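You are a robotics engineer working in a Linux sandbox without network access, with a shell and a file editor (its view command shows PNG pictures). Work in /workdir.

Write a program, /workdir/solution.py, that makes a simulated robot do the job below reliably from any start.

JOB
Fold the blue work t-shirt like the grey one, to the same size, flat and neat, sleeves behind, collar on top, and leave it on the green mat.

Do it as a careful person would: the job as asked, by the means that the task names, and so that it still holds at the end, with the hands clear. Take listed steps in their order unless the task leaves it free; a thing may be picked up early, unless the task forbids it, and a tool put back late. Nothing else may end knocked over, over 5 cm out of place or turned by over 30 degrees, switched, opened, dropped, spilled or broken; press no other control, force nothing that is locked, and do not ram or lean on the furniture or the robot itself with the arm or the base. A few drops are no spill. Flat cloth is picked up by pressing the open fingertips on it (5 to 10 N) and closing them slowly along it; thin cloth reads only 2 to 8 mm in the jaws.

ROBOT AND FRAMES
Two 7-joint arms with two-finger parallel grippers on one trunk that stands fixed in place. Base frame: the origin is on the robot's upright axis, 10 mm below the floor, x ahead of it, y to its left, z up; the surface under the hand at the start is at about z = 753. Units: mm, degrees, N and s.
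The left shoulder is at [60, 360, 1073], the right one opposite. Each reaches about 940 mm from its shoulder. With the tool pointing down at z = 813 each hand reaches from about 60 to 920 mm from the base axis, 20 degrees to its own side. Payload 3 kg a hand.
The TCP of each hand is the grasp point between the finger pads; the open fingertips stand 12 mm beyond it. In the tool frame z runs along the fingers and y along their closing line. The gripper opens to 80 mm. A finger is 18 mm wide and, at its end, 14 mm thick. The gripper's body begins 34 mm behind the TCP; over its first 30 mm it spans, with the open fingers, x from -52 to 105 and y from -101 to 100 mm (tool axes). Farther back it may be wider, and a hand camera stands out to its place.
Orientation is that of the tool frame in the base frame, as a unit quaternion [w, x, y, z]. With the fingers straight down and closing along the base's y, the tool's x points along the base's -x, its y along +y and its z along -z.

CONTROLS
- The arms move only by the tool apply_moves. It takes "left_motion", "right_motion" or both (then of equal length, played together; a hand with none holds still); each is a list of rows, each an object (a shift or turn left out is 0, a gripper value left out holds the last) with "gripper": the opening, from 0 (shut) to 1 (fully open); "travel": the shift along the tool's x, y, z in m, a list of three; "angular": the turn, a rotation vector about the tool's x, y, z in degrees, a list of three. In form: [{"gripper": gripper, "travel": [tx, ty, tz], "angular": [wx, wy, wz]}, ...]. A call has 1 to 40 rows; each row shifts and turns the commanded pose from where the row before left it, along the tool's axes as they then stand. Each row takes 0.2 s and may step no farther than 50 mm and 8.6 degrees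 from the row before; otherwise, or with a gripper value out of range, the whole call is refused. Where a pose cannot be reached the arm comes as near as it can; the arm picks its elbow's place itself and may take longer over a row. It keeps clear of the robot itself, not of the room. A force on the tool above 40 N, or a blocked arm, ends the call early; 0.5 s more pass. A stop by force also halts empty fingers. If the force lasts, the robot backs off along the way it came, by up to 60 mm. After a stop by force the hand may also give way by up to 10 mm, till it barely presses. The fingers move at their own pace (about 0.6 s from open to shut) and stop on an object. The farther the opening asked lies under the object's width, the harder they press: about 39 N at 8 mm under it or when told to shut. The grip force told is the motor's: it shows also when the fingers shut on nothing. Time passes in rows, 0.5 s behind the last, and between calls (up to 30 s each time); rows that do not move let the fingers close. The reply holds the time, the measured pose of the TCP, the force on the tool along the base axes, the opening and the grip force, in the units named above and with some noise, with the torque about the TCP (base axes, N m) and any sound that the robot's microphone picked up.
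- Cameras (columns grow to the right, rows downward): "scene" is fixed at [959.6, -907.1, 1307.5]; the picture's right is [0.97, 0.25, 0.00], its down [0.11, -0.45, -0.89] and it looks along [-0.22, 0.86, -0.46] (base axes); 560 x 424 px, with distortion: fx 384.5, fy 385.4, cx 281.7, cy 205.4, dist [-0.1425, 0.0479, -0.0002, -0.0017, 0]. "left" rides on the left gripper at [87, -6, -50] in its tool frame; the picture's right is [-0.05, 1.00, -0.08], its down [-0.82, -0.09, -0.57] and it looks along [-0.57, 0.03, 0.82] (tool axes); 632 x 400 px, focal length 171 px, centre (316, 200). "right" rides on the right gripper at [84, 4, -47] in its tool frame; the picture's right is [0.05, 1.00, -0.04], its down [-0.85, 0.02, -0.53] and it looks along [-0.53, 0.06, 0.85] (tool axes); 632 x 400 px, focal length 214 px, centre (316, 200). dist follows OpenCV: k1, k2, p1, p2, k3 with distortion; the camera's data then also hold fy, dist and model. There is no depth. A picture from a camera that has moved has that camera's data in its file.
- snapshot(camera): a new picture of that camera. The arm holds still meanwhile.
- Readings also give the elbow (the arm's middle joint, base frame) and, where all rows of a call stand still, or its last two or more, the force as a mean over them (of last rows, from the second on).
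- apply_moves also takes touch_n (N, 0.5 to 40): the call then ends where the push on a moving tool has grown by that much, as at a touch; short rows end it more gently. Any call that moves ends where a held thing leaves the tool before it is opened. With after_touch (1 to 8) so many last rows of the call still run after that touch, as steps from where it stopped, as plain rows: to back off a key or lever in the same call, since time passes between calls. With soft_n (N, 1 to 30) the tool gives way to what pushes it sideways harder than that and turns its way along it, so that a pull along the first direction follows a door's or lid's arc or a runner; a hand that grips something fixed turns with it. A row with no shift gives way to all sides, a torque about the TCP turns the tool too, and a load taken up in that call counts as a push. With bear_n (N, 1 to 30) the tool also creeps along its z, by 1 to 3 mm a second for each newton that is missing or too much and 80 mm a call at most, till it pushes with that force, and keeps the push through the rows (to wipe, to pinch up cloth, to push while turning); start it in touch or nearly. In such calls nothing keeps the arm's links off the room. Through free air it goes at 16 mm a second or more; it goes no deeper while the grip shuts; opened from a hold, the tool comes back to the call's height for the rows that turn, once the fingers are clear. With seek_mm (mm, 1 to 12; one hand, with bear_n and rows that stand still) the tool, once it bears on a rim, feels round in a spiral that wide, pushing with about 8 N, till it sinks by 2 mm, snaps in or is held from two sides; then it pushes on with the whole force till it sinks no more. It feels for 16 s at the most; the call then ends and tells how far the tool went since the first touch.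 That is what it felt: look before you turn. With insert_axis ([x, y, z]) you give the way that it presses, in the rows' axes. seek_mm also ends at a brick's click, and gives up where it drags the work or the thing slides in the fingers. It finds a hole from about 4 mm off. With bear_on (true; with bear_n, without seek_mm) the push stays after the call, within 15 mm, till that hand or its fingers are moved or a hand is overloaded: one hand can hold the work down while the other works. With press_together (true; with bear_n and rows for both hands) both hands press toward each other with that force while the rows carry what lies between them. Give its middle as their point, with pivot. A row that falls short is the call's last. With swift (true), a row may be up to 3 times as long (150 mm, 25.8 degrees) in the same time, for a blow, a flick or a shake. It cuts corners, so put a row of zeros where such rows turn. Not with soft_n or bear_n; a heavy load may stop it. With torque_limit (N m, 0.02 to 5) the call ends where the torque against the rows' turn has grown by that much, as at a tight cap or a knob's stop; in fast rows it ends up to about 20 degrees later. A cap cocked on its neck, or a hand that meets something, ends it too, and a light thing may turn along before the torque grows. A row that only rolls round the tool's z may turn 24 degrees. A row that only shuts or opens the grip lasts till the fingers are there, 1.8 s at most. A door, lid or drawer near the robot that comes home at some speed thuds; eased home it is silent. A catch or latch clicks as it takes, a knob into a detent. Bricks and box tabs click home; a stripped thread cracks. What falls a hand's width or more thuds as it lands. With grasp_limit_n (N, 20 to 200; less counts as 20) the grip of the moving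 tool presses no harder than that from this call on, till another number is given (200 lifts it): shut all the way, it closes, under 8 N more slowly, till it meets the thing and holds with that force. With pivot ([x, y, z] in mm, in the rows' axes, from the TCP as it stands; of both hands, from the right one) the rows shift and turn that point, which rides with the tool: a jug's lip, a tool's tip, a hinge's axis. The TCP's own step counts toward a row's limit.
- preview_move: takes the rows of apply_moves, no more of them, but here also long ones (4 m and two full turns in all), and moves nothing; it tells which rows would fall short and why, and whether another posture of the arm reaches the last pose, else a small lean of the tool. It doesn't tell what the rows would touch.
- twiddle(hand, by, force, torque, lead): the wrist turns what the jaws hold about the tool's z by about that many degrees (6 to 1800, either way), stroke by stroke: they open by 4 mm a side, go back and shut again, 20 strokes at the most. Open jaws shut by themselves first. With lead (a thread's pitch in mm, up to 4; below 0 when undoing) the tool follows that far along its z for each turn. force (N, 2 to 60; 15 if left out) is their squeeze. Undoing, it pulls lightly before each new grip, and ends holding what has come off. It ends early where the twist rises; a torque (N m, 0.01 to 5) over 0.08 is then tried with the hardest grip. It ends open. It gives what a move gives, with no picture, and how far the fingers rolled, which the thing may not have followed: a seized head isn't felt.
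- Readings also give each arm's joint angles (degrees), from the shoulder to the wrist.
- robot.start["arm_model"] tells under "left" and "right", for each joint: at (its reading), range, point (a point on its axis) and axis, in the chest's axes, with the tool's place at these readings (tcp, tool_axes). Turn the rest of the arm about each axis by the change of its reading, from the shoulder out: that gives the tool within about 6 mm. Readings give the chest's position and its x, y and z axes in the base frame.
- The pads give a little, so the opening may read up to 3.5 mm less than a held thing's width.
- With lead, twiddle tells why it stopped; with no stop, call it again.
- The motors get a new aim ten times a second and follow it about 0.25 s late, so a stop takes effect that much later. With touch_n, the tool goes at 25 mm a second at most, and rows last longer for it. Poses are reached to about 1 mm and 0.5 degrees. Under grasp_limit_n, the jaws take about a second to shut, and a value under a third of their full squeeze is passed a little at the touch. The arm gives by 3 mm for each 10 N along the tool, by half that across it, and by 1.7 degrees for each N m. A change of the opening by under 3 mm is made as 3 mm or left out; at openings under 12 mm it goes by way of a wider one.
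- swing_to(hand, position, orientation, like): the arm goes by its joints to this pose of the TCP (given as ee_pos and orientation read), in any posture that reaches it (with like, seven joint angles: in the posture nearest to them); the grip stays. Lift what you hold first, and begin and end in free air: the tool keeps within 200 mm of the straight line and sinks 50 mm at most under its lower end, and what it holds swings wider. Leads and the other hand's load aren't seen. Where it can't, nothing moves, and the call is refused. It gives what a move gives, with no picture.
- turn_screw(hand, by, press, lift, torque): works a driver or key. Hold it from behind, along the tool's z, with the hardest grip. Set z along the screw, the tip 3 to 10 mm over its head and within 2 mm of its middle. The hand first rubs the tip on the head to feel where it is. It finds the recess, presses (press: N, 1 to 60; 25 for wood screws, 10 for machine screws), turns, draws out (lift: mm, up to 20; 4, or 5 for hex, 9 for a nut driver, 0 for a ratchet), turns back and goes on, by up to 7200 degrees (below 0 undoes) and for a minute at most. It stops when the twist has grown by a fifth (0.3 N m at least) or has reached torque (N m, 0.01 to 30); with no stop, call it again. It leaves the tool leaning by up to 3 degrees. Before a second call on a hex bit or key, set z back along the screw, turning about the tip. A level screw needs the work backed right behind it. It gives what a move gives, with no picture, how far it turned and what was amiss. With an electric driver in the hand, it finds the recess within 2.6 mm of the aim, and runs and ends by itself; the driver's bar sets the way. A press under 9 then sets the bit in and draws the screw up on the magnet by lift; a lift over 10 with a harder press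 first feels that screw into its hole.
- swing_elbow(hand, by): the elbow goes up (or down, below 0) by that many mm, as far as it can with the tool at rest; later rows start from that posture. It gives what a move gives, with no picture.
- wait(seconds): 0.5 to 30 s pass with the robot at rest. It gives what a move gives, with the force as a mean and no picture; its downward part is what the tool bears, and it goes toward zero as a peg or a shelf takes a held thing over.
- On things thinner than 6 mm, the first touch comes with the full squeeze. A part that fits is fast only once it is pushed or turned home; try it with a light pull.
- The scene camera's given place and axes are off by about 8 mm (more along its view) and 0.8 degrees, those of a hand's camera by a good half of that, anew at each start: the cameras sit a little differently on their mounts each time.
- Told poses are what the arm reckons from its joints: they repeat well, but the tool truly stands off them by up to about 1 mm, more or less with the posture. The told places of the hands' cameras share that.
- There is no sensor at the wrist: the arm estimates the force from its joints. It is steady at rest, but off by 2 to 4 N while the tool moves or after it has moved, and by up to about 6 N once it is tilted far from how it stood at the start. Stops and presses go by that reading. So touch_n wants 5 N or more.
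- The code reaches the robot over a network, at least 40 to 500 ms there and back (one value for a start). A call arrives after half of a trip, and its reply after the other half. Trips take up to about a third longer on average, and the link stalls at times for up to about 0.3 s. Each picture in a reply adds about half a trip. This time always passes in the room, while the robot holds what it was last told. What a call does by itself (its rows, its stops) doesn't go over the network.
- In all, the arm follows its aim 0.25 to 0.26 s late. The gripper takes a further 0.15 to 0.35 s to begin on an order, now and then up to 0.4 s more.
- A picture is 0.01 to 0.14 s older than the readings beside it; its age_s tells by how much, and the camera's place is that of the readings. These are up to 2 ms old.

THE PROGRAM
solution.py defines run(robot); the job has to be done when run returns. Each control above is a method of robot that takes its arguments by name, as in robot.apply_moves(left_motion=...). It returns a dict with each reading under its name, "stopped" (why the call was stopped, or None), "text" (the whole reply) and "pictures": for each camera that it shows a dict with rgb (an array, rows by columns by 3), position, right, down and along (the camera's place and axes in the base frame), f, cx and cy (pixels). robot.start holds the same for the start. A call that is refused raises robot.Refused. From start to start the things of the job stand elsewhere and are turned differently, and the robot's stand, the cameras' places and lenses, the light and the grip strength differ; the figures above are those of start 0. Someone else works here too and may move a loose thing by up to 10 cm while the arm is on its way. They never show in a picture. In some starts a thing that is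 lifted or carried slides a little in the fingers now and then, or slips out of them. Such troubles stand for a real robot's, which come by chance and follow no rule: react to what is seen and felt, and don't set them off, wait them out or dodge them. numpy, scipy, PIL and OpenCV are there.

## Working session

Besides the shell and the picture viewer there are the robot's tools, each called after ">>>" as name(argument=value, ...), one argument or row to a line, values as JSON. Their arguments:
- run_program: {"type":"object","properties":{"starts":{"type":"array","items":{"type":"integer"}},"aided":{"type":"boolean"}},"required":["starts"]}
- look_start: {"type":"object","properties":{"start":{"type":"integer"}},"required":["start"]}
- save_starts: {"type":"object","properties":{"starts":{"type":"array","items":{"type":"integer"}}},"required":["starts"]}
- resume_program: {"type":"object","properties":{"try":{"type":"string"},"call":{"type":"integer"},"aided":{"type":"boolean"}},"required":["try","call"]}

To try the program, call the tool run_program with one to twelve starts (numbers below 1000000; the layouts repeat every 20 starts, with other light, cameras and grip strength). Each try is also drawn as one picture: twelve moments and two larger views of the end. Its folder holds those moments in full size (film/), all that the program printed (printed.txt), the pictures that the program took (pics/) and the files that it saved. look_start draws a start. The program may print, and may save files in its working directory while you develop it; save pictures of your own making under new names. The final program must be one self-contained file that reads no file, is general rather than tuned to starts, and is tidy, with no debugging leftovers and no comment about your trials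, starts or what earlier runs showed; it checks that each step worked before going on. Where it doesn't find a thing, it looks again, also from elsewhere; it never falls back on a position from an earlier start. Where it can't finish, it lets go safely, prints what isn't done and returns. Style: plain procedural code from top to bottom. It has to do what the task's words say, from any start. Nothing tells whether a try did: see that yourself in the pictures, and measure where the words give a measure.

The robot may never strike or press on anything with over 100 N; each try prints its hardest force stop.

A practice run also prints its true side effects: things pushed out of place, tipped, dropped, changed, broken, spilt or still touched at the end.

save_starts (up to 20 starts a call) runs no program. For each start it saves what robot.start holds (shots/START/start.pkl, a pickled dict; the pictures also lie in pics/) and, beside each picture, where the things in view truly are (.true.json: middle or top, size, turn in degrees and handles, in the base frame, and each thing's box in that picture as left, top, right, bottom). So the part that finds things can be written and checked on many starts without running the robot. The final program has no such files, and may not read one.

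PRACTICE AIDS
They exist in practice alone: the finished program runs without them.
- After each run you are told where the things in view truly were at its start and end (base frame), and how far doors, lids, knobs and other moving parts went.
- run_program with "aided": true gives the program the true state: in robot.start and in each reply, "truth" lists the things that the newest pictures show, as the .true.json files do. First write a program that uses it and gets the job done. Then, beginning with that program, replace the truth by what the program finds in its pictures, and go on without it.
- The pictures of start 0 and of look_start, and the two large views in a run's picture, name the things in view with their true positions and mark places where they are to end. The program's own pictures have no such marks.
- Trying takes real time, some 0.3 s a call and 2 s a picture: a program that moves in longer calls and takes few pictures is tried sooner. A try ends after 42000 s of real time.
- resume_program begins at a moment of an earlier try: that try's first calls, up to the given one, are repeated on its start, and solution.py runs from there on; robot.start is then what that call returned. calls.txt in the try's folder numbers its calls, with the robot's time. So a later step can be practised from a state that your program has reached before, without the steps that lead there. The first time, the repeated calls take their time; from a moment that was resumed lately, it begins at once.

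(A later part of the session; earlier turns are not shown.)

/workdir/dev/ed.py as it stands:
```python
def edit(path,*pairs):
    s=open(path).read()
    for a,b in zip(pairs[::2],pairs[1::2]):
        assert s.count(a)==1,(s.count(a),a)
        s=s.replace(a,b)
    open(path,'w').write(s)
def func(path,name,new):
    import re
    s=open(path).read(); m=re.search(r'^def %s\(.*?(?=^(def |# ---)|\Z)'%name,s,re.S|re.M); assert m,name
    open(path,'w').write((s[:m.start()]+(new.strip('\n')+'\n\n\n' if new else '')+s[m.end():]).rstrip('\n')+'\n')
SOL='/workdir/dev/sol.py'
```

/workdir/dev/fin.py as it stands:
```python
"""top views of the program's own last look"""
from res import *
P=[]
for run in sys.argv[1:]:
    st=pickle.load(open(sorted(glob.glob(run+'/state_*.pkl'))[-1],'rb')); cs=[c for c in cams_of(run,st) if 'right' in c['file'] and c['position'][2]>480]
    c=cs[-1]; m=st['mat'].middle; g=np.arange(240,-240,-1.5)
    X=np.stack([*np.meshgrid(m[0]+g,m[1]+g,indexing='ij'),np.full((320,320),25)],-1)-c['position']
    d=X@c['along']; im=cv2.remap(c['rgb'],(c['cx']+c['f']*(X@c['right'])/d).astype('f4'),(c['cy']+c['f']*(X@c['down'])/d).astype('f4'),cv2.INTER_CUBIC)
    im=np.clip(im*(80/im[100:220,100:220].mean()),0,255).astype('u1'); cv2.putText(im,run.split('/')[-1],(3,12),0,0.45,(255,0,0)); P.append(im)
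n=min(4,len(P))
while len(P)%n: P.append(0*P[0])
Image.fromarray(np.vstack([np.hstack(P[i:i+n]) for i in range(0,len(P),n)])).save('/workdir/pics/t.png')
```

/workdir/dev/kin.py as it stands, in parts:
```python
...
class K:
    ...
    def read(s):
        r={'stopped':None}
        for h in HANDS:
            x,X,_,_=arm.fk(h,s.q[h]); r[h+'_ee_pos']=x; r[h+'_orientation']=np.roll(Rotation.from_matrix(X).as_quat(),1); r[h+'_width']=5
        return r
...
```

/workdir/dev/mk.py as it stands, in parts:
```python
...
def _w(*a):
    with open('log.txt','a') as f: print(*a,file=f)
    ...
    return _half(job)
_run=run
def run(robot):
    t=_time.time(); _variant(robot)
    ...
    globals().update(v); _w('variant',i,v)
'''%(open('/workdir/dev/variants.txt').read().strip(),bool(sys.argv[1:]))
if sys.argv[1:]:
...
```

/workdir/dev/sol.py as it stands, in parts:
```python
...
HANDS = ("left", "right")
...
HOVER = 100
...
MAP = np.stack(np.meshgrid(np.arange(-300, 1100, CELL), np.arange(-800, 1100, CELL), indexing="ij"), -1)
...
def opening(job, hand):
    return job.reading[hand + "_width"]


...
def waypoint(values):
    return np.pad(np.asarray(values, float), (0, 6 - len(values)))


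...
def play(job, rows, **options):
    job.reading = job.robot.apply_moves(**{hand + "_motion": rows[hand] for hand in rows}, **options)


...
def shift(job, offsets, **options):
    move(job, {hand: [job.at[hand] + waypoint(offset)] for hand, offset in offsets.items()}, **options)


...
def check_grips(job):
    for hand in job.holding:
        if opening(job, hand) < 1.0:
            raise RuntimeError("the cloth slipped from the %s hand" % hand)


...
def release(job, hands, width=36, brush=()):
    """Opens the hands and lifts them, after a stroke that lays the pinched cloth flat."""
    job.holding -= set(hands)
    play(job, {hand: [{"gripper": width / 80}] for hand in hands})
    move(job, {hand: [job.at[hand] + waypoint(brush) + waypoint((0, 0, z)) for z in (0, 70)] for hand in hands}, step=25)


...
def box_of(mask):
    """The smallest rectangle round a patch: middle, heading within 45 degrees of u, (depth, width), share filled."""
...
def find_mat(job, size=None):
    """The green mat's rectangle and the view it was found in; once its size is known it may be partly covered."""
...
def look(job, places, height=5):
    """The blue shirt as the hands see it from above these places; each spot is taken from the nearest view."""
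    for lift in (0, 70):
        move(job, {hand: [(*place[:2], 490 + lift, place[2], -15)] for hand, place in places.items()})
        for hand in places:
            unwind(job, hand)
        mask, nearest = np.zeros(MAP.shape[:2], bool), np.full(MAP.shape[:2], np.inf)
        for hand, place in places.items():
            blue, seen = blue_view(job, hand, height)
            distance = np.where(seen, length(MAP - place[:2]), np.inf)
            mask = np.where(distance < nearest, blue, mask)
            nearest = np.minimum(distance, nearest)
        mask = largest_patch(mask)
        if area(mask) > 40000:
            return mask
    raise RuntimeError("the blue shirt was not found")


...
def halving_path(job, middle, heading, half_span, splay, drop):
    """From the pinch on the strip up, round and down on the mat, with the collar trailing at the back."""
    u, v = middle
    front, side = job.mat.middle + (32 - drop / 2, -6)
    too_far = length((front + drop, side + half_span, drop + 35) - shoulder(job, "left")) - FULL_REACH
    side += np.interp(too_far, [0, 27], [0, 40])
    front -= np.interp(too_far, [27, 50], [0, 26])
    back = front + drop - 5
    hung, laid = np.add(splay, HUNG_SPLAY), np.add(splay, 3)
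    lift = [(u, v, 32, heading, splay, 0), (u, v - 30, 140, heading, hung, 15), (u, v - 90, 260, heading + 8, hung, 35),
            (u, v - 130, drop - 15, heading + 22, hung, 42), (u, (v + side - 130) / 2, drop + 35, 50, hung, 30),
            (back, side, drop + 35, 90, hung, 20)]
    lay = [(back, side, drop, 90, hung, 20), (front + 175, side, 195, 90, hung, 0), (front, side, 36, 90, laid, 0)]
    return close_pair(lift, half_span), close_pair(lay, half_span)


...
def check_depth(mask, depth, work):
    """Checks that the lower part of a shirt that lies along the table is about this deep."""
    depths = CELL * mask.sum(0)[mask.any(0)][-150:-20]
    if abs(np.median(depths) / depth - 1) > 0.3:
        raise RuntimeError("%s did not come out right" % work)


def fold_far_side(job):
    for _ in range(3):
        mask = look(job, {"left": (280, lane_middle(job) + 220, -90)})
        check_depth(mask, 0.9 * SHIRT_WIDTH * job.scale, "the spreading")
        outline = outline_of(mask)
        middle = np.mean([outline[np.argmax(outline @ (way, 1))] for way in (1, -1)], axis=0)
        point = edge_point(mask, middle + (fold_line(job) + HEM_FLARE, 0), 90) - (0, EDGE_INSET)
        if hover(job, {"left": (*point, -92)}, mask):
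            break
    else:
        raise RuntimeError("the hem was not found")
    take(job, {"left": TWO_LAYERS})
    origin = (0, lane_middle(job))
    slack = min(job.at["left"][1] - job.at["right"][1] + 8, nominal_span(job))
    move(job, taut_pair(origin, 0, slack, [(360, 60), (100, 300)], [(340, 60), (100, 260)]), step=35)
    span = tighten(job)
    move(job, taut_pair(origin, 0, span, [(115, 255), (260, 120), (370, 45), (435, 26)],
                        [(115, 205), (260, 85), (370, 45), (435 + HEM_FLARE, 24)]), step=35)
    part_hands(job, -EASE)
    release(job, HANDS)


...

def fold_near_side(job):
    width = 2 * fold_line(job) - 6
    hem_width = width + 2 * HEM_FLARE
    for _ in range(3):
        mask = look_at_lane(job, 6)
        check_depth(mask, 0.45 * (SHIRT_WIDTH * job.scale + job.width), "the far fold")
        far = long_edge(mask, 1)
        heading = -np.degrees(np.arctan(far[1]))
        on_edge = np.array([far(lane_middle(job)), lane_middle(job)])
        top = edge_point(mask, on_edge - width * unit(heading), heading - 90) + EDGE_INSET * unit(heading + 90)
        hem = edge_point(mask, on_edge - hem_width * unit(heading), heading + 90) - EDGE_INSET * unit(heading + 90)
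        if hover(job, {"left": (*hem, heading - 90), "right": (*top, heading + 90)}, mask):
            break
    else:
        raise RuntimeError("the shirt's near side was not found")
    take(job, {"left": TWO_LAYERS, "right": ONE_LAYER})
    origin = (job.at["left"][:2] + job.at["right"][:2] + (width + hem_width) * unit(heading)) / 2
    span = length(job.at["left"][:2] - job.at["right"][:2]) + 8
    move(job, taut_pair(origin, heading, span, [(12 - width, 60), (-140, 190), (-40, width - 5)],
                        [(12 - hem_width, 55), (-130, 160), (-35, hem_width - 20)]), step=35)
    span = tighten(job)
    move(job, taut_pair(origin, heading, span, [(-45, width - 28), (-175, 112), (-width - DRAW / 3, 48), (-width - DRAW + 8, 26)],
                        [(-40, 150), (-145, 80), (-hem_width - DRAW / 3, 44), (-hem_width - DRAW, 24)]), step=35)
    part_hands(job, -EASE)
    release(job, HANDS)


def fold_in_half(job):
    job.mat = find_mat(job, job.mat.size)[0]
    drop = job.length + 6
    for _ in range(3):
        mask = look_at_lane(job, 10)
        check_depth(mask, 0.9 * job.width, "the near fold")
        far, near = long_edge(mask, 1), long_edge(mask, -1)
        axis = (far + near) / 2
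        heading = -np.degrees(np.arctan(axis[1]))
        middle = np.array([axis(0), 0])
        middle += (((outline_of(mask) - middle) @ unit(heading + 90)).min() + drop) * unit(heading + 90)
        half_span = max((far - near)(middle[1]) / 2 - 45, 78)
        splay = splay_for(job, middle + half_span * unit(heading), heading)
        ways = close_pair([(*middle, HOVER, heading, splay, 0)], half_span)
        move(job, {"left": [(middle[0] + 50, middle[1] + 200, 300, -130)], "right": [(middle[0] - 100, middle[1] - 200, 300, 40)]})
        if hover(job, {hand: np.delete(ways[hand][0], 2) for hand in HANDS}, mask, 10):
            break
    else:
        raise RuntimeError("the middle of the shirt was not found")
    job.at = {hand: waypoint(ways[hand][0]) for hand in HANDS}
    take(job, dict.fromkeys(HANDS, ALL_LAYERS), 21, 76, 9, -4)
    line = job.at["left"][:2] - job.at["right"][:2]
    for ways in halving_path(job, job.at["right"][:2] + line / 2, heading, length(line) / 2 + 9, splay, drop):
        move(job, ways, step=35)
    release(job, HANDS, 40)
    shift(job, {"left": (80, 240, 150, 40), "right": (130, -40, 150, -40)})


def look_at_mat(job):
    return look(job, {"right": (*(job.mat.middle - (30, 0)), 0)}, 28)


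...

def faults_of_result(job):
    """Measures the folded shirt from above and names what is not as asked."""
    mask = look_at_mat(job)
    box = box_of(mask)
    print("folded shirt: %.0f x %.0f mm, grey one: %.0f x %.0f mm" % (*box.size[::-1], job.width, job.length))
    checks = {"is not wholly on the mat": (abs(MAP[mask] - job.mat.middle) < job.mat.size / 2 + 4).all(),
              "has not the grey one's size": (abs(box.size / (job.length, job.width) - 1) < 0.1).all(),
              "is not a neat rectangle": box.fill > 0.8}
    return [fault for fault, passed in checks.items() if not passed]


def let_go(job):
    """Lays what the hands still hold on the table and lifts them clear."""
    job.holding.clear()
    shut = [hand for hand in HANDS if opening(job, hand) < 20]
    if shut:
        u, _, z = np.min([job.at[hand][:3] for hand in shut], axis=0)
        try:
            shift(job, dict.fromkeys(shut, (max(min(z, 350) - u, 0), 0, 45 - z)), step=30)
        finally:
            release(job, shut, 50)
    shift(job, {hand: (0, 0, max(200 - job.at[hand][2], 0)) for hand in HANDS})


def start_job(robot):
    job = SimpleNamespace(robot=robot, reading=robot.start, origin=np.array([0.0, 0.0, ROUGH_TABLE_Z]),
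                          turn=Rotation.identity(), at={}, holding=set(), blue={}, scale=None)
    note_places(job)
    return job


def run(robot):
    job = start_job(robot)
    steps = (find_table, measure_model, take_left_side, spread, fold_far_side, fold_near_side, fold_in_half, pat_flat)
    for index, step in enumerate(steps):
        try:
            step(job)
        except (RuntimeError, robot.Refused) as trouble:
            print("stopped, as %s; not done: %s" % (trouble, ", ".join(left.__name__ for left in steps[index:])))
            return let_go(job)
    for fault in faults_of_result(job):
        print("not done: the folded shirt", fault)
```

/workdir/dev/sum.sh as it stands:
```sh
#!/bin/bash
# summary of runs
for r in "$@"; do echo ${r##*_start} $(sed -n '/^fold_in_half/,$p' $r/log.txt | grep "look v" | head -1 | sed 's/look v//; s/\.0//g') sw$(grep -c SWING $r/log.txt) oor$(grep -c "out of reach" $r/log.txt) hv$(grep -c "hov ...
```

>>> run_program(
  starts=[100,102,104,106,107,109,110,112,116,117,118,119],
  aided=true,
)

```text
start 100: the program ran to its end; ended at 225 s after 132 calls; force stops 0; side effects: none; picture: runs/038_start100/film.png
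truly, at the start (base frame, mm): green mat top [629.0, -207.0, 753.0], turned -80.0 degrees; blue work t-shirt middle [614.0, 451.0, 753.0], its own corners (two of the hem, then the upper outer ends) [[423.0, 731.0, 752.0], [751.0, 367.0, 758.0], [799.0, 99.0, 751.0], [674.0, 812.0, 751.0]], the middle of its top edge [866.0, 478.0, 752.0], 75% lying open
truly, at the end (base frame, mm): green mat top [629.0, -207.0, 753.0], turned -80.0 degrees; blue work t-shirt middle [618.0, -210.0, 766.0], its own corners (two of the hem, then the upper outer ends) [[724.0, -125.0, 763.0], [769.0, -281.0, 759.0], [702.0, -216.0, 774.0], [713.0, -207.0, 760.0]], the middle of its top edge [791.0, -180.0, 755.0], 29% lying open
folded shirt: 292 x 352 mm, grey one: 285 x 354 mm
top 44

start 102: the program ran to its end; ended at 230 s after 134 calls; force stops 0; side effects: none; picture: runs/038_start102/film.png
truly, at the start (base frame, mm): green mat top [519.0, -269.0, 739.0], turned -87.0 degrees; blue work t-shirt middle [609.0, 381.0, 739.0], its own corners (two of the hem, then the upper outer ends) [[483.0, 696.0, 738.0], [725.0, 269.0, 744.0], [713.0, -2.0, 737.0], [745.0, 720.0, 737.0]], the middle of its top edge [861.0, 353.0, 737.0], 74% lying open
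truly, at the end (base frame, mm): green mat top [519.0, -269.0, 739.0], turned -87.0 degrees; blue work t-shirt middle [502.0, -280.0, 751.0], its own corners (two of the hem, then the upper outer ends) [[637.0, -223.0, 747.0], [657.0, -347.0, 752.0], [583.0, -230.0, 755.0], [592.0, -295.0, 749.0]], the middle of its top edge [674.0, -289.0, 740.0], 28% lying open
folded shirt: 293 x 348 mm, grey one: 285 x 353 mm
top 35

start 104: the program ran to its end; ended at 246 s after 135 calls; force stops 0; side effects: none; picture: runs/038_start104/film.png
truly, at the start (base frame, mm): green mat top [475.0, -225.0, 752.0], turned -90.0 degrees; blue work t-shirt middle [582.0, 461.0, 752.0], its own corners (two of the hem, then the upper outer ends) [[385.0, 737.0, 751.0], [721.0, 380.0, 757.0], [775.0, 112.0, 750.0], [634.0, 823.0, 750.0]], the middle of its top edge [833.0, 493.0, 750.0], 75% lying open; folded grey t-shirt middle [917.0, -294.0, 759.0], turned -93.0 degrees
truly, at the end (base frame, mm): green mat top [475.0, -225.0, 752.0], turned -90.0 degrees; blue work t-shirt middle [464.0, -232.0, 765.0], its own corners (two of the hem, then the upper outer ends) [[594.0, -196.0, 762.0], [599.0, -294.0, 763.0], [548.0, -175.0, 774.0], [537.0, -271.0, 761.0]], the middle of its top edge [639.0, -225.0, 753.0], 27% lying open
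folded shirt: 273 x 358 mm, grey one: 284 x 350 mm
top 34

start 106: the program ran to its end; ended at 254 s after 132 calls; force stops 0; side effects: none; picture: runs/038_start106/film.png
truly, at the start (base frame, mm): green mat top [561.0, -234.0, 738.0], turned -81.0 degrees; blue work t-shirt middle [549.0, 433.0, 739.0], its own corners (two of the hem, then the upper outer ends) [[337.0, 699.0, 738.0], [692.0, 360.0, 743.0], [760.0, 96.0, 737.0], [582.0, 798.0, 737.0]], the middle of its top edge [798.0, 479.0, 737.0], 75% lying open
truly, at the end (base frame, mm): green mat top [561.0, -234.0, 738.0], turned -81.0 degrees; blue work t-shirt middle [550.0, -243.0, 752.0], its own corners (two of the hem, then the upper outer ends) [[652.0, -189.0, 754.0], [709.0, -327.0, 757.0], [613.0, -233.0, 765.0], [650.0, -228.0, 751.0]], the middle of its top edge [730.0, -243.0, 740.0], 29% lying open
folded shirt: 300 x 362 mm, grey one: 292 x 359 mm
top 44

start 107: the program ran to its end; ended at 237 s after 135 calls; force stops 0; side effects: none; picture: runs/038_start107/film.png
truly, at the start (base frame, mm): green mat top [512.0, -275.0, 751.0], turned -84.0 degrees; blue work t-shirt middle [564.0, 397.0, 751.0], its own corners (two of the hem, then the upper outer ends) [[423.0, 706.0, 750.0], [685.0, 291.0, 756.0], [687.0, 19.0, 749.0], [684.0, 743.0, 749.0]], the middle of its top edge [817.0, 381.0, 750.0], 75% lying open
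truly, at the end (base frame, mm): green mat top [512.0, -275.0, 751.0], turned -84.0 degrees; blue work t-shirt middle [502.0, -293.0, 765.0], its own corners (two of the hem, then the upper outer ends) [[609.0, -244.0, 766.0], [618.0, -336.0, 757.0], [589.0, -237.0, 774.0], [591.0, -299.0, 764.0]], the middle of its top edge [687.0, -300.0, 753.0], 29% lying open
folded shirt: 280 x 363 mm, grey one: 287 x 360 mm
top 40

start 109: the program ran to its end; ended at 279 s after 147 calls; force stops 0; side effects: none; picture: runs/038_start109/film.png
truly, at the start (base frame, mm): green mat top [569.0, -286.0, 749.0], turned -83.0 degrees; blue work t-shirt middle [550.0, 388.0, 749.0], its own corners (two of the hem, then the upper outer ends) [[386.0, 685.0, 748.0], [679.0, 292.0, 754.0], [701.0, 20.0, 747.0], [644.0, 741.0, 747.0]], the middle of its top edge [803.0, 391.0, 748.0], 75% lying open
truly, at the end (base frame, mm): green mat top [569.0, -286.0, 749.0], turned -83.0 degrees; blue work t-shirt middle [550.0, -296.0, 760.0], its own corners (two of the hem, then the upper outer ends) [[675.0, -243.0, 765.0], [717.0, -385.0, 761.0], [639.0, -294.0, 769.0], [624.0, -258.0, 755.0]], the middle of its top edge [723.0, -266.0, 751.0], 28% lying open
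folded shirt: 278 x 348 mm, grey one: 284 x 347 mm
top 34

start 110: the program ran to its end; ended at 228 s after 135 calls; force stops 0; side effects: none; picture: runs/038_start110/film.png
truly, at the start (base frame, mm): green mat top [618.0, -238.0, 735.0], turned -87.0 degrees; blue work t-shirt middle [674.0, 413.0, 735.0], its own corners (two of the hem, then the upper outer ends) [[489.0, 697.0, 734.0], [810.0, 326.0, 740.0], [852.0, 57.0, 733.0], [742.0, 772.0, 733.0]], the middle of its top edge [927.0, 435.0, 733.0], 75% lying open
truly, at the end (base frame, mm): green mat top [618.0, -238.0, 735.0], turned -87.0 degrees; blue work t-shirt middle [597.0, -253.0, 747.0], its own corners (two of the hem, then the upper outer ends) [[716.0, -171.0, 746.0], [730.0, -322.0, 742.0], [681.0, -262.0, 754.0], [688.0, -231.0, 750.0]], the middle of its top edge [774.0, -258.0, 736.0], 29% lying open
folded shirt: 280 x 351 mm, grey one: 294 x 356 mm
top 41

start 112: the program ran to its end; ended at 283 s after 135 calls; force stops 0; side effects: none; picture: runs/038_start112/film.png
truly, at the start (base frame, mm): green mat top [461.0, -388.0, 748.0], turned -91.0 degrees; blue work t-shirt middle [549.0, 292.0, 748.0], its own corners (two of the hem, then the upper outer ends) [[437.0, 612.0, 747.0], [660.0, 175.0, 753.0], [636.0, -96.0, 746.0], [700.0, 625.0, 746.0]], the middle of its top edge [799.0, 253.0, 747.0], 75% lying open
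truly, at the end (base frame, mm): green mat top [461.0, -388.0, 748.0], turned -91.0 degrees; blue work t-shirt middle [438.0, -405.0, 760.0], its own corners (two of the hem, then the upper outer ends) [[597.0, -344.0, 761.0], [599.0, -515.0, 763.0], [497.0, -376.0, 759.0], [511.0, -422.0, 752.0]], the middle of its top edge [610.0, -425.0, 750.0], 28% lying open
folded shirt: 294 x 352 mm, grey one: 288 x 356 mm
top 39

start 116: the program ran to its end; ended at 219 s after 130 calls; force stops 0; side effects: none; picture: runs/038_start116/film.png
truly, at the start (base frame, mm): green mat top [634.0, -279.0, 739.0], turned -81.0 degrees; blue work t-shirt middle [604.0, 394.0, 739.0], its own corners (two of the hem, then the upper outer ends) [[445.0, 693.0, 738.0], [731.0, 295.0, 744.0], [749.0, 23.0, 737.0], [703.0, 745.0, 737.0]], the middle of its top edge [857.0, 392.0, 737.0], 75% lying open
truly, at the end (base frame, mm): green mat top [634.0, -279.0, 739.0], turned -81.0 degrees; blue work t-shirt middle [625.0, -297.0, 753.0], its own corners (two of the hem, then the upper outer ends) [[728.0, -229.0, 744.0], [778.0, -364.0, 743.0], [719.0, -280.0, 771.0], [714.0, -279.0, 751.0]], the middle of its top edge [801.0, -280.0, 740.0], 29% lying open
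folded shirt: 290 x 356 mm, grey one: 288 x 356 mm
top 48

start 117: the program ran to its end; ended at 246 s after 142 calls; force stops 0; side effects: none; picture: runs/038_start117/film.png
truly, at the start (base frame, mm): green mat top [587.0, -120.0, 734.0], turned -76.0 degrees; blue work t-shirt middle [524.0, 547.0, 735.0], its own corners (two of the hem, then the upper outer ends) [[289.0, 791.0, 733.0], [673.0, 487.0, 739.0], [765.0, 230.0, 732.0], [523.0, 912.0, 732.0]], the middle of its top edge [768.0, 615.0, 733.0], 75% lying open
truly, at the end (base frame, mm): green mat top [587.0, -120.0, 734.0], turned -76.0 degrees; blue work t-shirt middle [574.0, -119.0, 747.0], its own corners (two of the hem, then the upper outer ends) [[685.0, -5.0, 745.0], [723.0, -142.0, 742.0], [665.0, -87.0, 747.0], [646.0, -41.0, 749.0]], the middle of its top edge [742.0, -85.0, 736.0], 29% lying open
folded shirt: 290 x 352 mm, grey one: 286 x 354 mm
top 40

start 118: the program ran to its end; ended at 259 s after 138 calls; force stops 0; side effects: none; picture: runs/038_start118/film.png
truly, at the start (base frame, mm): green mat top [552.0, -252.0, 736.0], turned -91.0 degrees; blue work t-shirt middle [645.0, 396.0, 736.0], its own corners (two of the hem, then the upper outer ends) [[501.0, 703.0, 735.0], [768.0, 291.0, 741.0], [772.0, 19.0, 735.0], [762.0, 742.0, 734.0]], the middle of its top edge [898.0, 382.0, 734.0], 75% lying open; folded grey t-shirt middle [986.0, -306.0, 742.0], turned -95.0 degrees
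truly, at the end (base frame, mm): green mat top [552.0, -252.0, 736.0], turned -91.0 degrees; blue work t-shirt middle [533.0, -258.0, 749.0], its own corners (two of the hem, then the upper outer ends) [[659.0, -118.0, 742.0], [665.0, -347.0, 743.0], [611.0, -243.0, 764.0], [608.0, -223.0, 748.0]], the middle of its top edge [712.0, -280.0, 737.0], 29% lying open
folded shirt: 295 x 352 mm, grey one: 288 x 357 mm
top 42

start 119: the program ran to its end; ended at 268 s after 134 calls; force stops 0; side effects: none; picture: runs/038_start119/film.png
truly, at the start (base frame, mm): green mat top [429.0, -473.0, 734.0], turned -101.0 degrees; blue work t-shirt middle [623.0, 182.0, 735.0], its own corners (two of the hem, then the upper outer ends) [[554.0, 514.0, 733.0], [718.0, 52.0, 739.0], [659.0, -215.0, 732.0], [817.0, 492.0, 732.0]], the middle of its top edge [866.0, 110.0, 733.0], 75% lying open
truly, at the end (base frame, mm): green mat top [429.0, -473.0, 734.0], turned -101.0 degrees; blue work t-shirt middle [395.0, -433.0, 748.0], its own corners (two of the hem, then the upper outer ends) [[538.0, -404.0, 740.0], [516.0, -523.0, 747.0], [485.0, -447.0, 757.0], [482.0, -465.0, 743.0]], the middle of its top edge [563.0, -474.0, 736.0], 27% lying open
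folded shirt: 292 x 340 mm, grey one: 283 x 351 mm
top 41
```

```bash
cd /workdir; python3 dev/fin.py runs/038*; dev/sum.sh runs/038*; for r in runs/038*; do echo ${r##*_start} $(grep TRUTH $r/log.txt | tail -1 | sed 's/.*outer//'); done
```

```text
100 -378 298 182+248 174+256 172+254 170+252 174+240 sw0 oor0 hv0 | 4.6/36, 3.5/37 3.5/30, 4.1/39 3.5/29, 3.8/35 2.4/42, 7.3/29 8.4/8
102 -368 316 204+238 194+250 192+242 188+244 178+252 sw0 oor0 hv0 | 3.8/21, 3.4/19 2.6/30, 3.6/30 2.6/30, 3.6/23 4.1/6, 6.7/24 6.7/26
104 -302 382 184+240 188+248 190+242 190+240 200+226 sw1 oor0 hv0 | 3.8/28, 4.0/30 2.3/16, 4.0/22 2.3/16, 4.0/29 3.6/26, 7.7/19 5.8/30
106 -400 300 192+248 184+258 178+248 174+242 172+230 sw0 oor0 hv0 | 3.7/32, 3.5/31 4.1/34, 4.4/35 3.9/33, 3.9/29 2.8/16, 8.5/8 8.5/6
107 -382 300 200+232 190+250 174+256 170+250 170+238 sw1 oor0 hv0 | 4.3/45, 3.6/46 2.2/25, 3.6/37 2.5/25, 3.2/37 3.2/45, 7.2/32 7.2/32
109 -382 296 192+242 188+252 188+244 188+246 188+248 sw1 oor0 hv0 | 6.8/3, 6.1/31, 4.2/26 3.0/28, 3.0/27 3.0/28, 8.0/6 3.0/28, 3.4/23 3.4/30, 7.2/22 6.5/20
110 -358 326 192+248 184+254 168+256 160+260 156+256 sw2 oor0 hv0 | 4.4/44, 3.7/36 2.7/20, 3.4/43 2.7/20, 3.4/43 2.4/44, 7.1/28 7.1/35
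112 -342 354 212+238 204+250 186+246 178+252 168+266 sw1 oor0 hv0 | 4.4/26, 2.9/16 4.6/19, 4.1/26, 4.2/18 4.6/19, 3.7/26 2.6/23, 7.0/17 6.6/15
116 -380 284 200+238 194+244 182+246 176+252 172+254 sw0 oor0 hv0 | 4.9/26, 3.6/17 3.4/27, 3.6/27 3.2/27, 3.5/18 2.7/16, 6.9/18 6.7/17
117 -336 338 166+258 166+262 174+250 172+256 176+248 sw1 oor0 hv0 | 3.8/26, 3.2/23 3.0/9, 4.0/23, 3.7/20 3.0/10, 3.8/23 2.7/13, 7.4/21 6.2/20
118 -320 352 200+236 186+250 168+256 162+260 154+274 sw0 oor0 hv0 | 3.8/31, 2.9/34 3.1/14, 3.8/26, 4.0/32 3.1/14, 3.6/26 2.9/25, 7.5/27 8.5/8
119 -268 406 208+232 198+230 186+228 184+226 188+218 sw2 oor0 hv0 | 3.6/34, 3.6/30 3.4/37, 4.1/35 3.4/38, 8.6/8 2.4/22, 7.7/43 7.2/24
100 [(376, -160, 10), (50, -197, 19), (59, -460, 16), (372, -448, 18)] top 44
102 [(61, -176, 20), (61, -438, 10), (374, -459, 20), (374, -170, 16)] top 35
104 [(392, -109, 13), (53, -113, 24), (57, -364, 18), (385, -366, 14)] top 34
106 [(63, -190, 16), (59, -453, 22), (380, -468, 16), (379, -172, 20)] top 44
107 [(57, -211, 26), (55, -463, 21), (396, -481, 17), (384, -211, 13)] top 40
109 [(383, -227, 18), (59, -228, 16), (61, -486, 15), (379, -488, 27)] top 34
110 [(370, -142, 9), (46, -153, 22), (58, -421, 25), (390, -417, 11)] top 41
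112 [(360, -248, 4), (65, -258, 31), (59, -528, 19), (358, -536, 16)] top 39
116 [(381, -248, 14), (60, -262, 22), (58, -526, 9), (389, -535, 6)] top 48
117 [(370, -113, 14), (63, -120, 14), (64, -396, 11), (388, -403, 10)] top 40
118 [(367, -119, 16), (48, -126, 10), (57, -396, 26), (389, -372, 19)] top 42
119 [(338, -191, 14), (28, -241, 23), (27, -472, 24), (347, -478, 21)] top 41
```

View /workdir/pics/t.png

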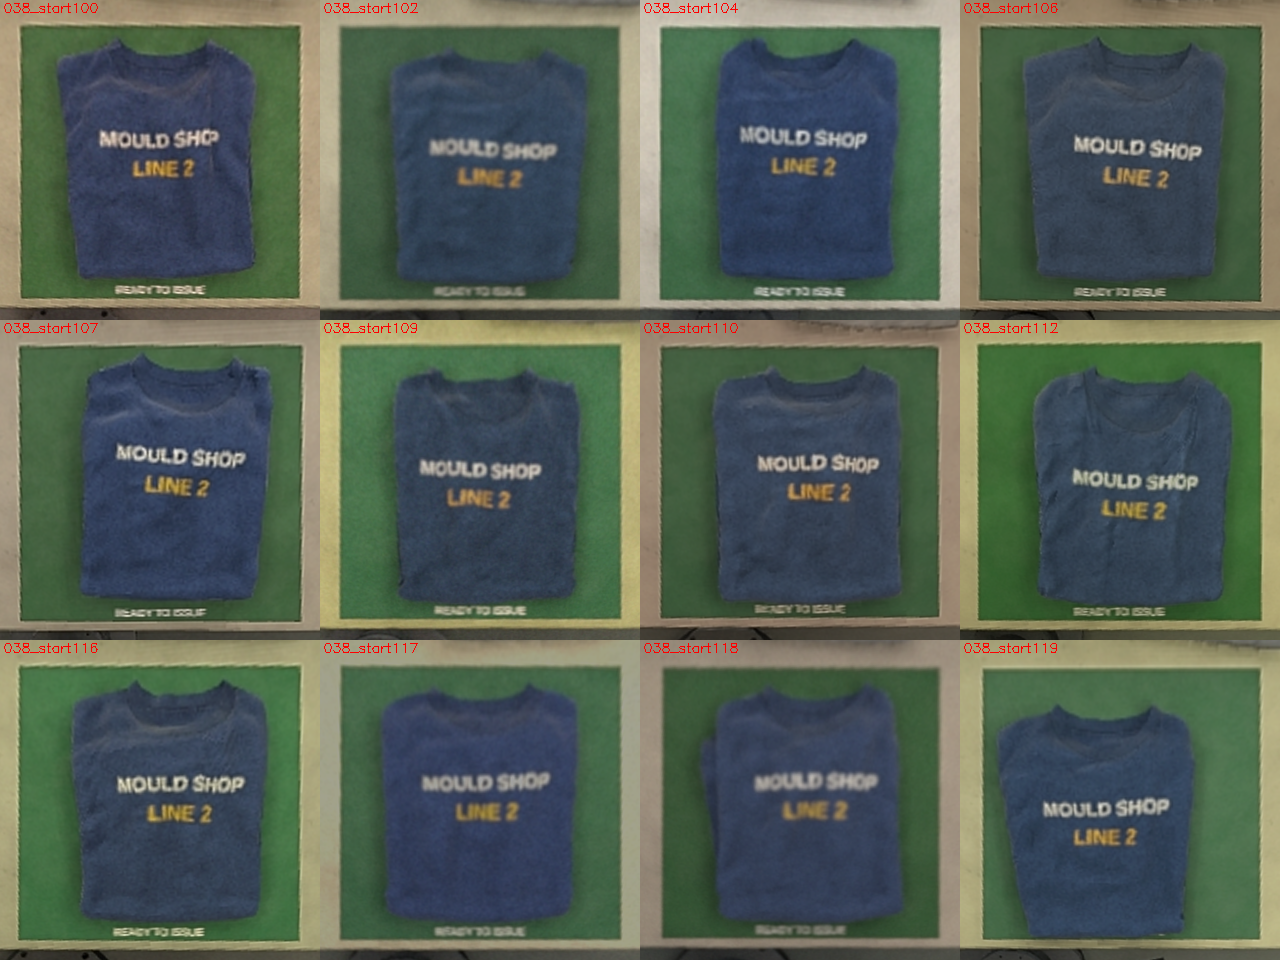

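```bash
cd /workdir/dev; cp sol.py sol_038.py; cat > /tmp/e.py <<'EOF'
from ed import *
edit(SOL,'drop = job.length + 6','drop = job.length + 11',
'[27, 50], [0, 26]','[35, 62], [0, 22]',
'(32 - drop / 2, -6)','(33 - drop / 2, -2)',
'''    job.mat = find_mat(job, job.mat.size)[0]
    drop''','''    drop''',
'''def fold_in_half(job):''','''def measure_mat_again(job):
    try:
        job.mat = find_mat(job, job.mat.size)[0]
    except RuntimeError:
        print("too little of the mat shows to measure it again")


def fold_in_half(job):''',
'''    if abs(np.median(depths) / depth - 1) > 0.3:''','''    if len(depths) < 130 or abs(np.median(depths) / depth - 1) > 0.3:''',
'''[(*place[:2], 490 + lift, place[2], -15)]''','''[(place[0] - lift, place[1], 490 + lift, place[2], -15)]''')
func(SOL,'faults_of_result','''
def check_result(job):
    """Measures the folded shirt from above and names what is not as asked."""
    mask = look_at_mat(job)
    box = box_of(mask)
    print("folded shirt: %.0f x %.0f mm, grey one: %.0f x %.0f mm" % (*box.size[::-1], job.width, job.length))
    checks = {"is not wholly on the mat": (abs(MAP[mask] - job.mat.middle) < job.mat.size / 2 + 4).all(),
              "has not the grey one's size": (abs(box.size / (job.length, job.width) - 1) < 0.1).all(),
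              "is not a neat rectangle": box.fill > 0.8}
    faults = [fault for fault, passed in checks.items() if not passed]
    if faults:
        raise RuntimeError("the folded shirt " + " and ".join(faults))
''')
func(SOL,'let_go','''
def let_go(job):
    """Brings what the hands still hold well over the table, lays it down and lifts them clear."""
    job.holding.clear()
    shut = [hand for hand in HANDS if opening(job, hand) < 20]
    u, _, z = np.min([job.at[hand][:3] for hand in shut or HANDS], axis=0)
    try:
        if shut and z > HOVER:
            offsets = [(400 - u, 0, 0.3 * z) if u < 150 else (), (250 - u, 0, 50 - z)]
            move(job, {hand: [job.at[hand] + waypoint(offset) for offset in offsets] for hand in shut}, step=30)
        if shut:
            release(job, shut, 50)
        shift(job, {hand: (0, 0, max(200 - job.at[hand][2], 0)) for hand in HANDS})
    except (RuntimeError, job.robot.Refused) as trouble:
        print("trouble in letting go:", trouble)
        play(job, {hand: [{"gripper": 0.6}] for hand in HANDS})


def carry_out(job, steps):
    """Does the steps in turn; after a trouble with the cloth in hand it is laid down and they are begun anew."""
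    for _ in range(3):
        try:
            for step in steps:
                step(job)
            return True
        except (RuntimeError, job.robot.Refused) as trouble:
            print("trouble:", trouble)
        was_holding = bool(job.holding)
        let_go(job)
        if not was_holding:
            break
    return False
''')
func(SOL,'run','''
def run(robot):
    job = start_job(robot)
    stages = {"measuring the table and the grey shirt": (find_table, measure_model),
              "folding the left side behind": (take_left_side, spread, fold_far_side),
              "folding the right side behind": (fold_near_side,),
              "folding it in half on the mat": (measure_mat_again, fold_in_half),
              "leaving it flat, neat and of the right size": (pat_flat, check_result)}
    for index, steps in enumerate(stages.values()):
        if not carry_out(job, steps):
            print("not done:", "; ".join(list(stages)[index:]))
            return
''')
s=open('mk.py').read()
s=s.replace("_run=run\n",'''_INJ=None; _cnt={}
_move=move
def move(job,ways,*a,**k):
    import sys
    name=sys._getframe(1).f_code.co_name
    if _INJ and name==_INJ[0] and job.holding:
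        _cnt[name]=_cnt.get(name,0)+1
        if _cnt[name]==_INJ[2]:
            if name=='drag': _move(job,{h:[w[0],(waypoint(w[0])+waypoint(w[1]))/2] for h,w in ways.items()},*a,**k)
            h=_INJ[1] or list(ways)[0]; _w('TEST: opening',h)
            play(job,{h:[{'gripper':0.5}]}); play(job,{h:[{}]*4}); play(job,{h:[{'gripper':0}]}); check_grips(job)
    return _move(job,ways,*a,**k)
_run=run
''',1)
s=s.replace("    if ok:\n","    if ok and not _INJ:\n")
open('mk.py','w').write(s)
open('variants.txt','w').write(repr({1:{'_INJ':('drag',None,1)},2:{'_INJ':('spread','left',2)},3:{'_INJ':('spread','right',2)},4:{'_INJ':('fold_far_side','left',2)},6:{'_INJ':('fold_far_side','right',2)},7:{'_INJ':('fold_near_side','left',2)},8:{'_INJ':('fold_near_side','right',2)},14:{'_INJ':('fold_in_half','right',2)}}))
EOF
PYTHONPATH=. python3 /tmp/e.py; python3 mk.py; python3 -c "import ast;ast.parse(open('../solution.py').read())"; python3 -m pyflakes sol.py 2>&1 | head
```

```text
python3.13: No module named pyflakes
```

>>> run_program(
  starts=[121,122,123,124,126,127,128,134],
  aided=true,
)

```text
start 121: the program ran to its end; ended at 116 s after 73 calls; force stops 0; side effects: none; picture: runs/039_start121/film.png
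truly, at the start (base frame, mm): green mat top [501.0, -274.0, 750.0], turned -96.0 degrees; blue work t-shirt middle [604.0, 376.0, 751.0], its own corners (two of the hem, then the upper outer ends) [[496.0, 698.0, 749.0], [713.0, 258.0, 755.0], [686.0, -14.0, 748.0], [760.0, 707.0, 748.0]], the middle of its top edge [853.0, 333.0, 749.0], 75% lying open
truly, at the end (base frame, mm): green mat top [501.0, -274.0, 750.0], turned -96.0 degrees; blue work t-shirt middle [655.0, 318.0, 783.0], its own corners (two of the hem, then the upper outer ends) [[543.0, 209.0, 749.0], [578.0, 313.0, 765.0], [692.0, 241.0, 750.0], [721.0, 320.0, 786.0]], the middle of its top edge [772.0, 239.0, 769.0], 15% lying open
trouble: the cloth slipped from the right hand
trouble: the shirt's shoulder and hem could not be taken
not done: folding the left side behind; folding the right side behind; folding it in half on the mat; leaving it flat, neat and of the right size

start 122: the program ran to its end; ended at 122 s after 66 calls; force stops 0; side effects: none; picture: runs/039_start122/film.png
truly, at the start (base frame, mm): green mat top [519.0, -269.0, 739.0], turned -87.0 degrees; blue work t-shirt middle [609.0, 381.0, 739.0], its own corners (two of the hem, then the upper outer ends) [[483.0, 696.0, 738.0], [725.0, 269.0, 744.0], [713.0, -2.0, 737.0], [745.0, 720.0, 737.0]], the middle of its top edge [861.0, 353.0, 737.0], 74% lying open
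truly, at the end (base frame, mm): green mat top [519.0, -269.0, 739.0], turned -87.0 degrees; blue work t-shirt middle [631.0, -293.0, 778.0], its own corners (two of the hem, then the upper outer ends) [[645.0, -206.0, 740.0], [488.0, -270.0, 747.0], [694.0, -379.0, 740.0], [692.0, -244.0, 796.0]], the middle of its top edge [636.0, -289.0, 836.0], 13% lying open
trouble: the cloth slipped from the left hand
trouble: the shirt's shoulder and hem could not be taken
not done: folding the left side behind; folding the right side behind; folding it in half on the mat; leaving it flat, neat and of the right size

start 123: the program ran to its end; ended at 212 s after 98 calls; force stops 0; side effects: none; picture: runs/039_start123/film.png
truly, at the start (base frame, mm): green mat top [622.0, -221.0, 750.0], turned -77.0 degrees; blue work t-shirt middle [518.0, 462.0, 750.0], its own corners (two of the hem, then the upper outer ends) [[316.0, 734.0, 749.0], [658.0, 383.0, 755.0], [717.0, 117.0, 748.0], [564.0, 824.0, 748.0]], the middle of its top edge [768.0, 498.0, 748.0], 75% lying open
truly, at the end (base frame, mm): green mat top [622.0, -221.0, 750.0], turned -77.0 degrees; blue work t-shirt middle [555.0, 348.0, 775.0], its own corners (two of the hem, then the upper outer ends) [[446.0, 282.0, 761.0], [563.0, 322.0, 820.0], [461.0, 429.0, 751.0], [605.0, 249.0, 750.0]], the middle of its top edge [508.0, 234.0, 755.0], 19% lying open
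trouble: the cloth slipped from the left hand
trouble: the cloth slipped from the right hand
trouble: an arm cannot follow its path
trouble in letting go: an arm cannot follow its path
not done: folding the left side behind; folding the right side behind; folding it in half on the mat; leaving it flat, neat and of the right size

start 124: the program ran to its end; ended at 269 s after 128 calls; force stops 0; side effects: none; picture: runs/039_start124/film.png
truly, at the start (base frame, mm): green mat top [475.0, -225.0, 752.0], turned -90.0 degrees; blue work t-shirt middle [582.0, 461.0, 752.0], its own corners (two of the hem, then the upper outer ends) [[385.0, 737.0, 751.0], [721.0, 380.0, 757.0], [775.0, 113.0, 750.0], [634.0, 823.0, 750.0]], the middle of its top edge [833.0, 493.0, 750.0], 75% lying open; folded grey t-shirt middle [917.0, -293.0, 759.0], turned -93.0 degrees
truly, at the end (base frame, mm): green mat top [475.0, -225.0, 752.0], turned -90.0 degrees; blue work t-shirt middle [592.0, 32.0, 762.0], its own corners (two of the hem, then the upper outer ends) [[530.0, 160.0, 752.0], [610.0, 320.0, 750.0], [393.0, 170.0, 753.0], [563.0, -175.0, 753.0]], the middle of its top edge [428.0, -87.0, 753.0], 43% lying open
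trouble: the cloth slipped from the left hand
trouble: the far fold did not come out right
not done: folding the right side behind; folding it in half on the mat; leaving it flat, neat and of the right size

start 126: the program ran to its end; ended at 155 s after 79 calls; force stops 0; side effects: none; picture: runs/039_start126/film.png
truly, at the start (base frame, mm): green mat top [561.0, -234.0, 738.0], turned -81.0 degrees; blue work t-shirt middle [549.0, 433.0, 739.0], its own corners (two of the hem, then the upper outer ends) [[338.0, 698.0, 738.0], [693.0, 360.0, 743.0], [760.0, 96.0, 737.0], [582.0, 797.0, 737.0]], the middle of its top edge [798.0, 479.0, 737.0], 75% lying open
truly, at the end (base frame, mm): green mat top [561.0, -234.0, 738.0], turned -81.0 degrees; blue work t-shirt middle [509.0, 186.0, 756.0], its own corners (two of the hem, then the upper outer ends) [[512.0, 441.0, 753.0], [655.0, 458.0, 737.0], [276.0, 29.0, 743.0], [477.0, 42.0, 748.0]], the middle of its top edge [468.0, -4.0, 749.0], 29% lying open
trouble: the cloth slipped from the right hand
trouble: an arm cannot follow its path
trouble in letting go: an arm cannot follow its path
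not done: folding the left side behind; folding the right side behind; folding it in half on the mat; leaving it flat, neat and of the right size

start 127: the program ran to its end; ended at 277 s after 135 calls; force stops 0; side effects: none; picture: runs/039_start127/film.png
truly, at the start (base frame, mm): green mat top [512.0, -275.0, 751.0], turned -84.0 degrees; blue work t-shirt middle [564.0, 397.0, 751.0], its own corners (two of the hem, then the upper outer ends) [[423.0, 706.0, 750.0], [685.0, 291.0, 756.0], [687.0, 19.0, 749.0], [684.0, 743.0, 749.0]], the middle of its top edge [817.0, 381.0, 750.0], 75% lying open
truly, at the end (base frame, mm): green mat top [512.0, -275.0, 751.0], turned -84.0 degrees; blue work t-shirt middle [493.0, -290.0, 764.0], its own corners (two of the hem, then the upper outer ends) [[629.0, -237.0, 756.0], [677.0, -361.0, 764.0], [531.0, -220.0, 771.0], [575.0, -294.0, 757.0]], the middle of its top edge [671.0, -298.0, 753.0], 27% lying open
folded shirt: 279 x 345 mm, grey one: 284 x 350 mm
top 41

start 128: the program ran to its end; ended at 149 s after 85 calls; force stops 0; side effects: none; picture: runs/039_start128/film.png
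truly, at the start (base frame, mm): green mat top [475.0, -190.0, 740.0], turned -89.0 degrees; blue work t-shirt middle [503.0, 440.0, 740.0], its own corners (two of the hem, then the upper outer ends) [[350.0, 742.0, 739.0], [628.0, 339.0, 745.0], [641.0, 66.0, 738.0], [609.0, 789.0, 738.0]], the middle of its top edge [756.0, 433.0, 738.0], 75% lying open
truly, at the end (base frame, mm): green mat top [475.0, -190.0, 740.0], turned -89.0 degrees; blue work t-shirt middle [624.0, 115.0, 754.0], its own corners (two of the hem, then the upper outer ends) [[583.0, 440.0, 738.0], [522.0, 431.0, 738.0], [631.0, -61.0, 746.0], [482.0, -97.0, 751.0]], the middle of its top edge [619.0, -101.0, 745.0], 33% lying open
trouble: the cloth slipped from the right hand
trouble: the far fold did not come out right
not done: folding the right side behind; folding it in half on the mat; leaving it flat, neat and of the right size

start 134: the program ran to its end; ended at 160 s after 83 calls; force stops 0; side effects: none; picture: runs/039_start134/film.png
truly, at the start (base frame, mm): green mat top [481.0, -194.0, 747.0], turned -89.0 degrees; blue work t-shirt middle [592.0, 483.0, 747.0], its own corners (two of the hem, then the upper outer ends) [[459.0, 795.0, 746.0], [711.0, 374.0, 752.0], [706.0, 101.0, 745.0], [721.0, 825.0, 745.0]], the middle of its top edge [845.0, 461.0, 745.0], 75% lying open; folded grey t-shirt middle [913.0, -200.0, 753.0], turned -93.0 degrees
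truly, at the end (base frame, mm): green mat top [481.0, -194.0, 747.0], turned -89.0 degrees; blue work t-shirt middle [522.0, -134.0, 769.0], its own corners (two of the hem, then the upper outer ends) [[416.0, 133.0, 769.0], [348.0, 147.0, 762.0], [461.0, -357.0, 753.0], [636.0, -251.0, 773.0]], the middle of its top edge [550.0, -265.0, 793.0], 27% lying open; folded grey t-shirt middle [913.0, -200.0, 753.0], turned -93.0 degrees
trouble: the cloth slipped from the left hand
trouble: an arm cannot follow its path
trouble in letting go: an arm cannot follow its path
not done: folding the left side behind; folding the right side behind; folding it in half on the mat; leaving it flat, neat and of the right size
```

```bash
cd /workdir; for s in 121 123 126 127 134; do echo == $s; sed -n '/^TEST/,$p' runs/039_start$s/log.txt | grep -v "snap\|look v" | sed 's/ j[-0-9,]*//g' | cut -c1-210 | head -$([ $s = 127 ] && echo 6 || echo 15); done
```

```text
== 121
TEST: opening right
  45 t=81.5 l[-20, 377, 600] F[-1, -1, -2] w3.6/28 r[-20, -272, 520] F[0, 1, 2] w40.3/0
  46 t=83.0 l[-20, 377, 600] F[-1, 0, -1] w3.6/28 r[-20, -272, 520] F[0, 1, 1] w40.3/0
  47 t=84.2 l[-20, 377, 600] F[-1, 0, -2] w3.6/28 r[-20, -272, 520] F[0, 1, 1] w0.0/20
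  48 t=92.3 l[251, 376, 130] F[0, -1, 0] w3.6/28 r[251, -272, 49] F[0, -2, 3] w0.0/21
  49 t=93.8 l[251, 376, 130] F[-1, -1, -1] w50.0/0 r[251, -273, 49] F[0, -2, 2] w50.0/0
  50 t=95.3 l[250, 377, 200] F[1, 0, -1] w50.0/0 r[250, -273, 120] F[1, 1, 1] w50.0/0
  51 t=96.3 l[251, 376, 200] F[0, 0, 0] w50.0/0 r[250, -272, 200] F[1, 0, 0] w50.0/0
take_left_side from call 51
  52 t=102.4 l[298, 400, 490] F[0, -1, -2] w50.0/0 r[300, -220, 490] F[0, -1, 1] w50.0/0
 fit [572. 348.] 55.2 0.991 0.35
  55 t=104.4 l[300, 358, 490] F[-1, 0, -1] w50.0/0 r[300, -220, 490] F[0, -1, 1] w50.0/0
 fit [569. 348.] 54.3 0.991 0.44
  58 t=106.4 l[301, 360, 489] F[-1, 0, -1] w50.0/0 r[300, -220, 490] F[-1, -1, 0] w50.0/0
 fit [573. 350.] 54.7 0.991 0.37
== 123
TEST: opening left
  61 t=135.0 l[99, 270, 260] F[0, 1, -1] w40.3/0 r[100, -411, 300] F[-1, 1, -3] w3.2/17
  62 t=136.7 l[99, 270, 260] F[0, 1, -1] w40.3/0 r[100, -411, 300] F[-1, 1, -3] w3.2/16
  63 t=138.3 l[99, 270, 260] F[0, 1, -1] w0.0/16 r[100, -411, 300] F[-1, 1, -3] w3.2/16
  64 t=143.7 l[251, 271, 50] F[-1, 0, -1] w0.0/16 r[250, -410, 90] F[0, 0, -3] w3.2/16
  65 t=145.4 l[252, 271, 50] F[-1, 1, -1] w49.7/0 r[250, -410, 90] F[0, 0, -3] w49.7/0
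  66 t=147.0 l[250, 270, 120] F[0, 0, 0] w49.7/0 r[249, -410, 160] F[-4, -3, -5] w49.7/0
  67 t=149.0 l[250, 269, 199] F[0, 1, 0] w49.7/0 r[250, -411, 200] F[-1, -1, -4] w49.7/0
take_left_side from call 67
  68 t=152.7 l[300, 400, 491] F[0, -1, -2] w49.7/0 r[300, -220, 490] F[-3, 1, -2] w49.7/0
 fit [ 375. -369.] 6.5 1.022 0.63
hover from call 70
  71 t=160.7 l[98, -20, 99] F[0, 0, 0] w59.8/0 r[334, -261, 100] F[-2, 0, -1] w59.8/0
 -> hover True {'left': [103.0, -30.0, 100.0, 56.0, 0.0, 0.0], 'right': [336.0, -264.0, 100.0, 187.0, 0.0, 0.0]} {'left': [99.0, -21.0, 56.0], 'right': [334.0, -262.0, 187.0, 0.0]}
pinch from call 73
== 126
TEST: opening right
  54 t=116.8 l[100, 294, 260] F[0, -1, -1] w3.5/39 r[100, -377, 300] F[1, -1, 0] w40.2/0
  55 t=118.3 l[100, 294, 260] F[0, -1, -1] w3.5/39 r[100, -376, 300] F[1, -1, 0] w40.2/0
  56 t=119.9 l[100, 294, 260] F[0, -1, -1] w3.5/39 r[100, -376, 300] F[1, -1, 0] w0.0/30
  57 t=125.1 l[250, 293, 50] F[2, 1, 2] w3.5/39 r[250, -382, 90] F[1, 1, -1] w0.0/30
  58 t=126.7 l[251, 293, 50] F[1, 1, 1] w50.5/0 r[250, -382, 90] F[1, 1, -2] w50.2/0
  59 t=128.2 l[250, 293, 119] F[0, 0, -2] w50.5/0 r[250, -378, 160] F[2, -2, 0] w50.2/0
  60 t=129.4 l[250, 293, 200] F[1, 1, 0] w50.5/0 r[250, -377, 200] F[1, 1, -3] w50.2/0
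take_left_side from call 60
  61 t=132.6 l[299, 399, 491] F[-1, -1, 0] w50.5/0 r[300, -220, 491] F[-2, 0, -1] w50.2/0
 fit [208. -30.] -53.9 0.986 0.44
  64 t=135.5 l[300, 260, 489] F[0, 0, -1] w50.5/0 r[300, -220, 490] F[-1, 0, 0] w50.2/0
 fit [213. -33.] -53.3 0.986 0.50
hover from call 66
  67 t=141.8 l[65, 59, 183] F[1, 0, 1] w60.5/0 r[290, 2, 177] F[-1, -1, 0] w60.2/0 left hand out of reach, approached as far as the arm can: row 16 (row 16:oint 7 at its end (1 is at the shoulder); short by 4.0
== 127
== 134
TEST: opening left
  61 t=125.7 l[99, 385, 260] F[0, -1, 0] w40.5/0 r[100, -264, 300] F[1, 0, -1] w3.0/29
  62 t=127.3 l[99, 385, 260] F[0, -1, 0] w40.5/0 r[100, -264, 300] F[1, 0, -1] w3.0/29
  63 t=128.6 l[99, 385, 260] F[0, -1, 0] w0.0/26 r[100, -264, 300] F[1, 0, -1] w3.0/29
  64 t=133.8 l[251, 387, 50] F[1, -1, 1] w0.0/24 r[251, -263, 91] F[-1, 2, 0] w3.0/29
  65 t=136.1 l[251, 387, 50] F[1, -1, 1] w50.2/0 r[251, -263, 91] F[0, 1, 0] w49.7/0
  66 t=137.7 l[250, 386, 119] F[1, 0, 1] w50.2/0 r[249, -264, 159] F[2, 1, 0] w49.7/0
  67 t=138.8 l[250, 386, 200] F[0, -1, 2] w50.2/0 r[250, -263, 200] F[1, 0, 0] w49.7/0
take_left_side from call 67
  68 t=142.0 l[301, 401, 490] F[0, 0, 0] w50.2/0 r[300, -220, 490] F[1, 0, 0] w49.7/0
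 fit [ 390. -291.] 2.2 0.986 0.52
hover from call 70
  71 t=148.0 l[151, 134, 200] F[2, -2, 1] w60.2/0 r[342, -190, 197] F[-1, 0, 1] w59.7/0 left hand out of reach, approached as far as the arm can: row 18 (row 18:oint 7 at its end (1 is at the shoulder); short b
  72 t=149.0 l[151, 132, 198] F[0, 0, 2] w60.2/0 r[343, -188, 189] F[1, 0, 0] w59.7/0 left hand out of reach, approached as far as the arm can: row 1 (row 1:oint 2, 7 at its end (1 is at the shoulder); short by
  73 t=150.0 l[151, 132, 197] F[1, -1, 1] w60.2/0 r[346, -187, 177] F[2, 1, 0] w59.7/0 left hand out of reach, approached as far as the arm can: row 1 (row 1:oint 2, 7 at its end (1 is at the shoulder); short b
```

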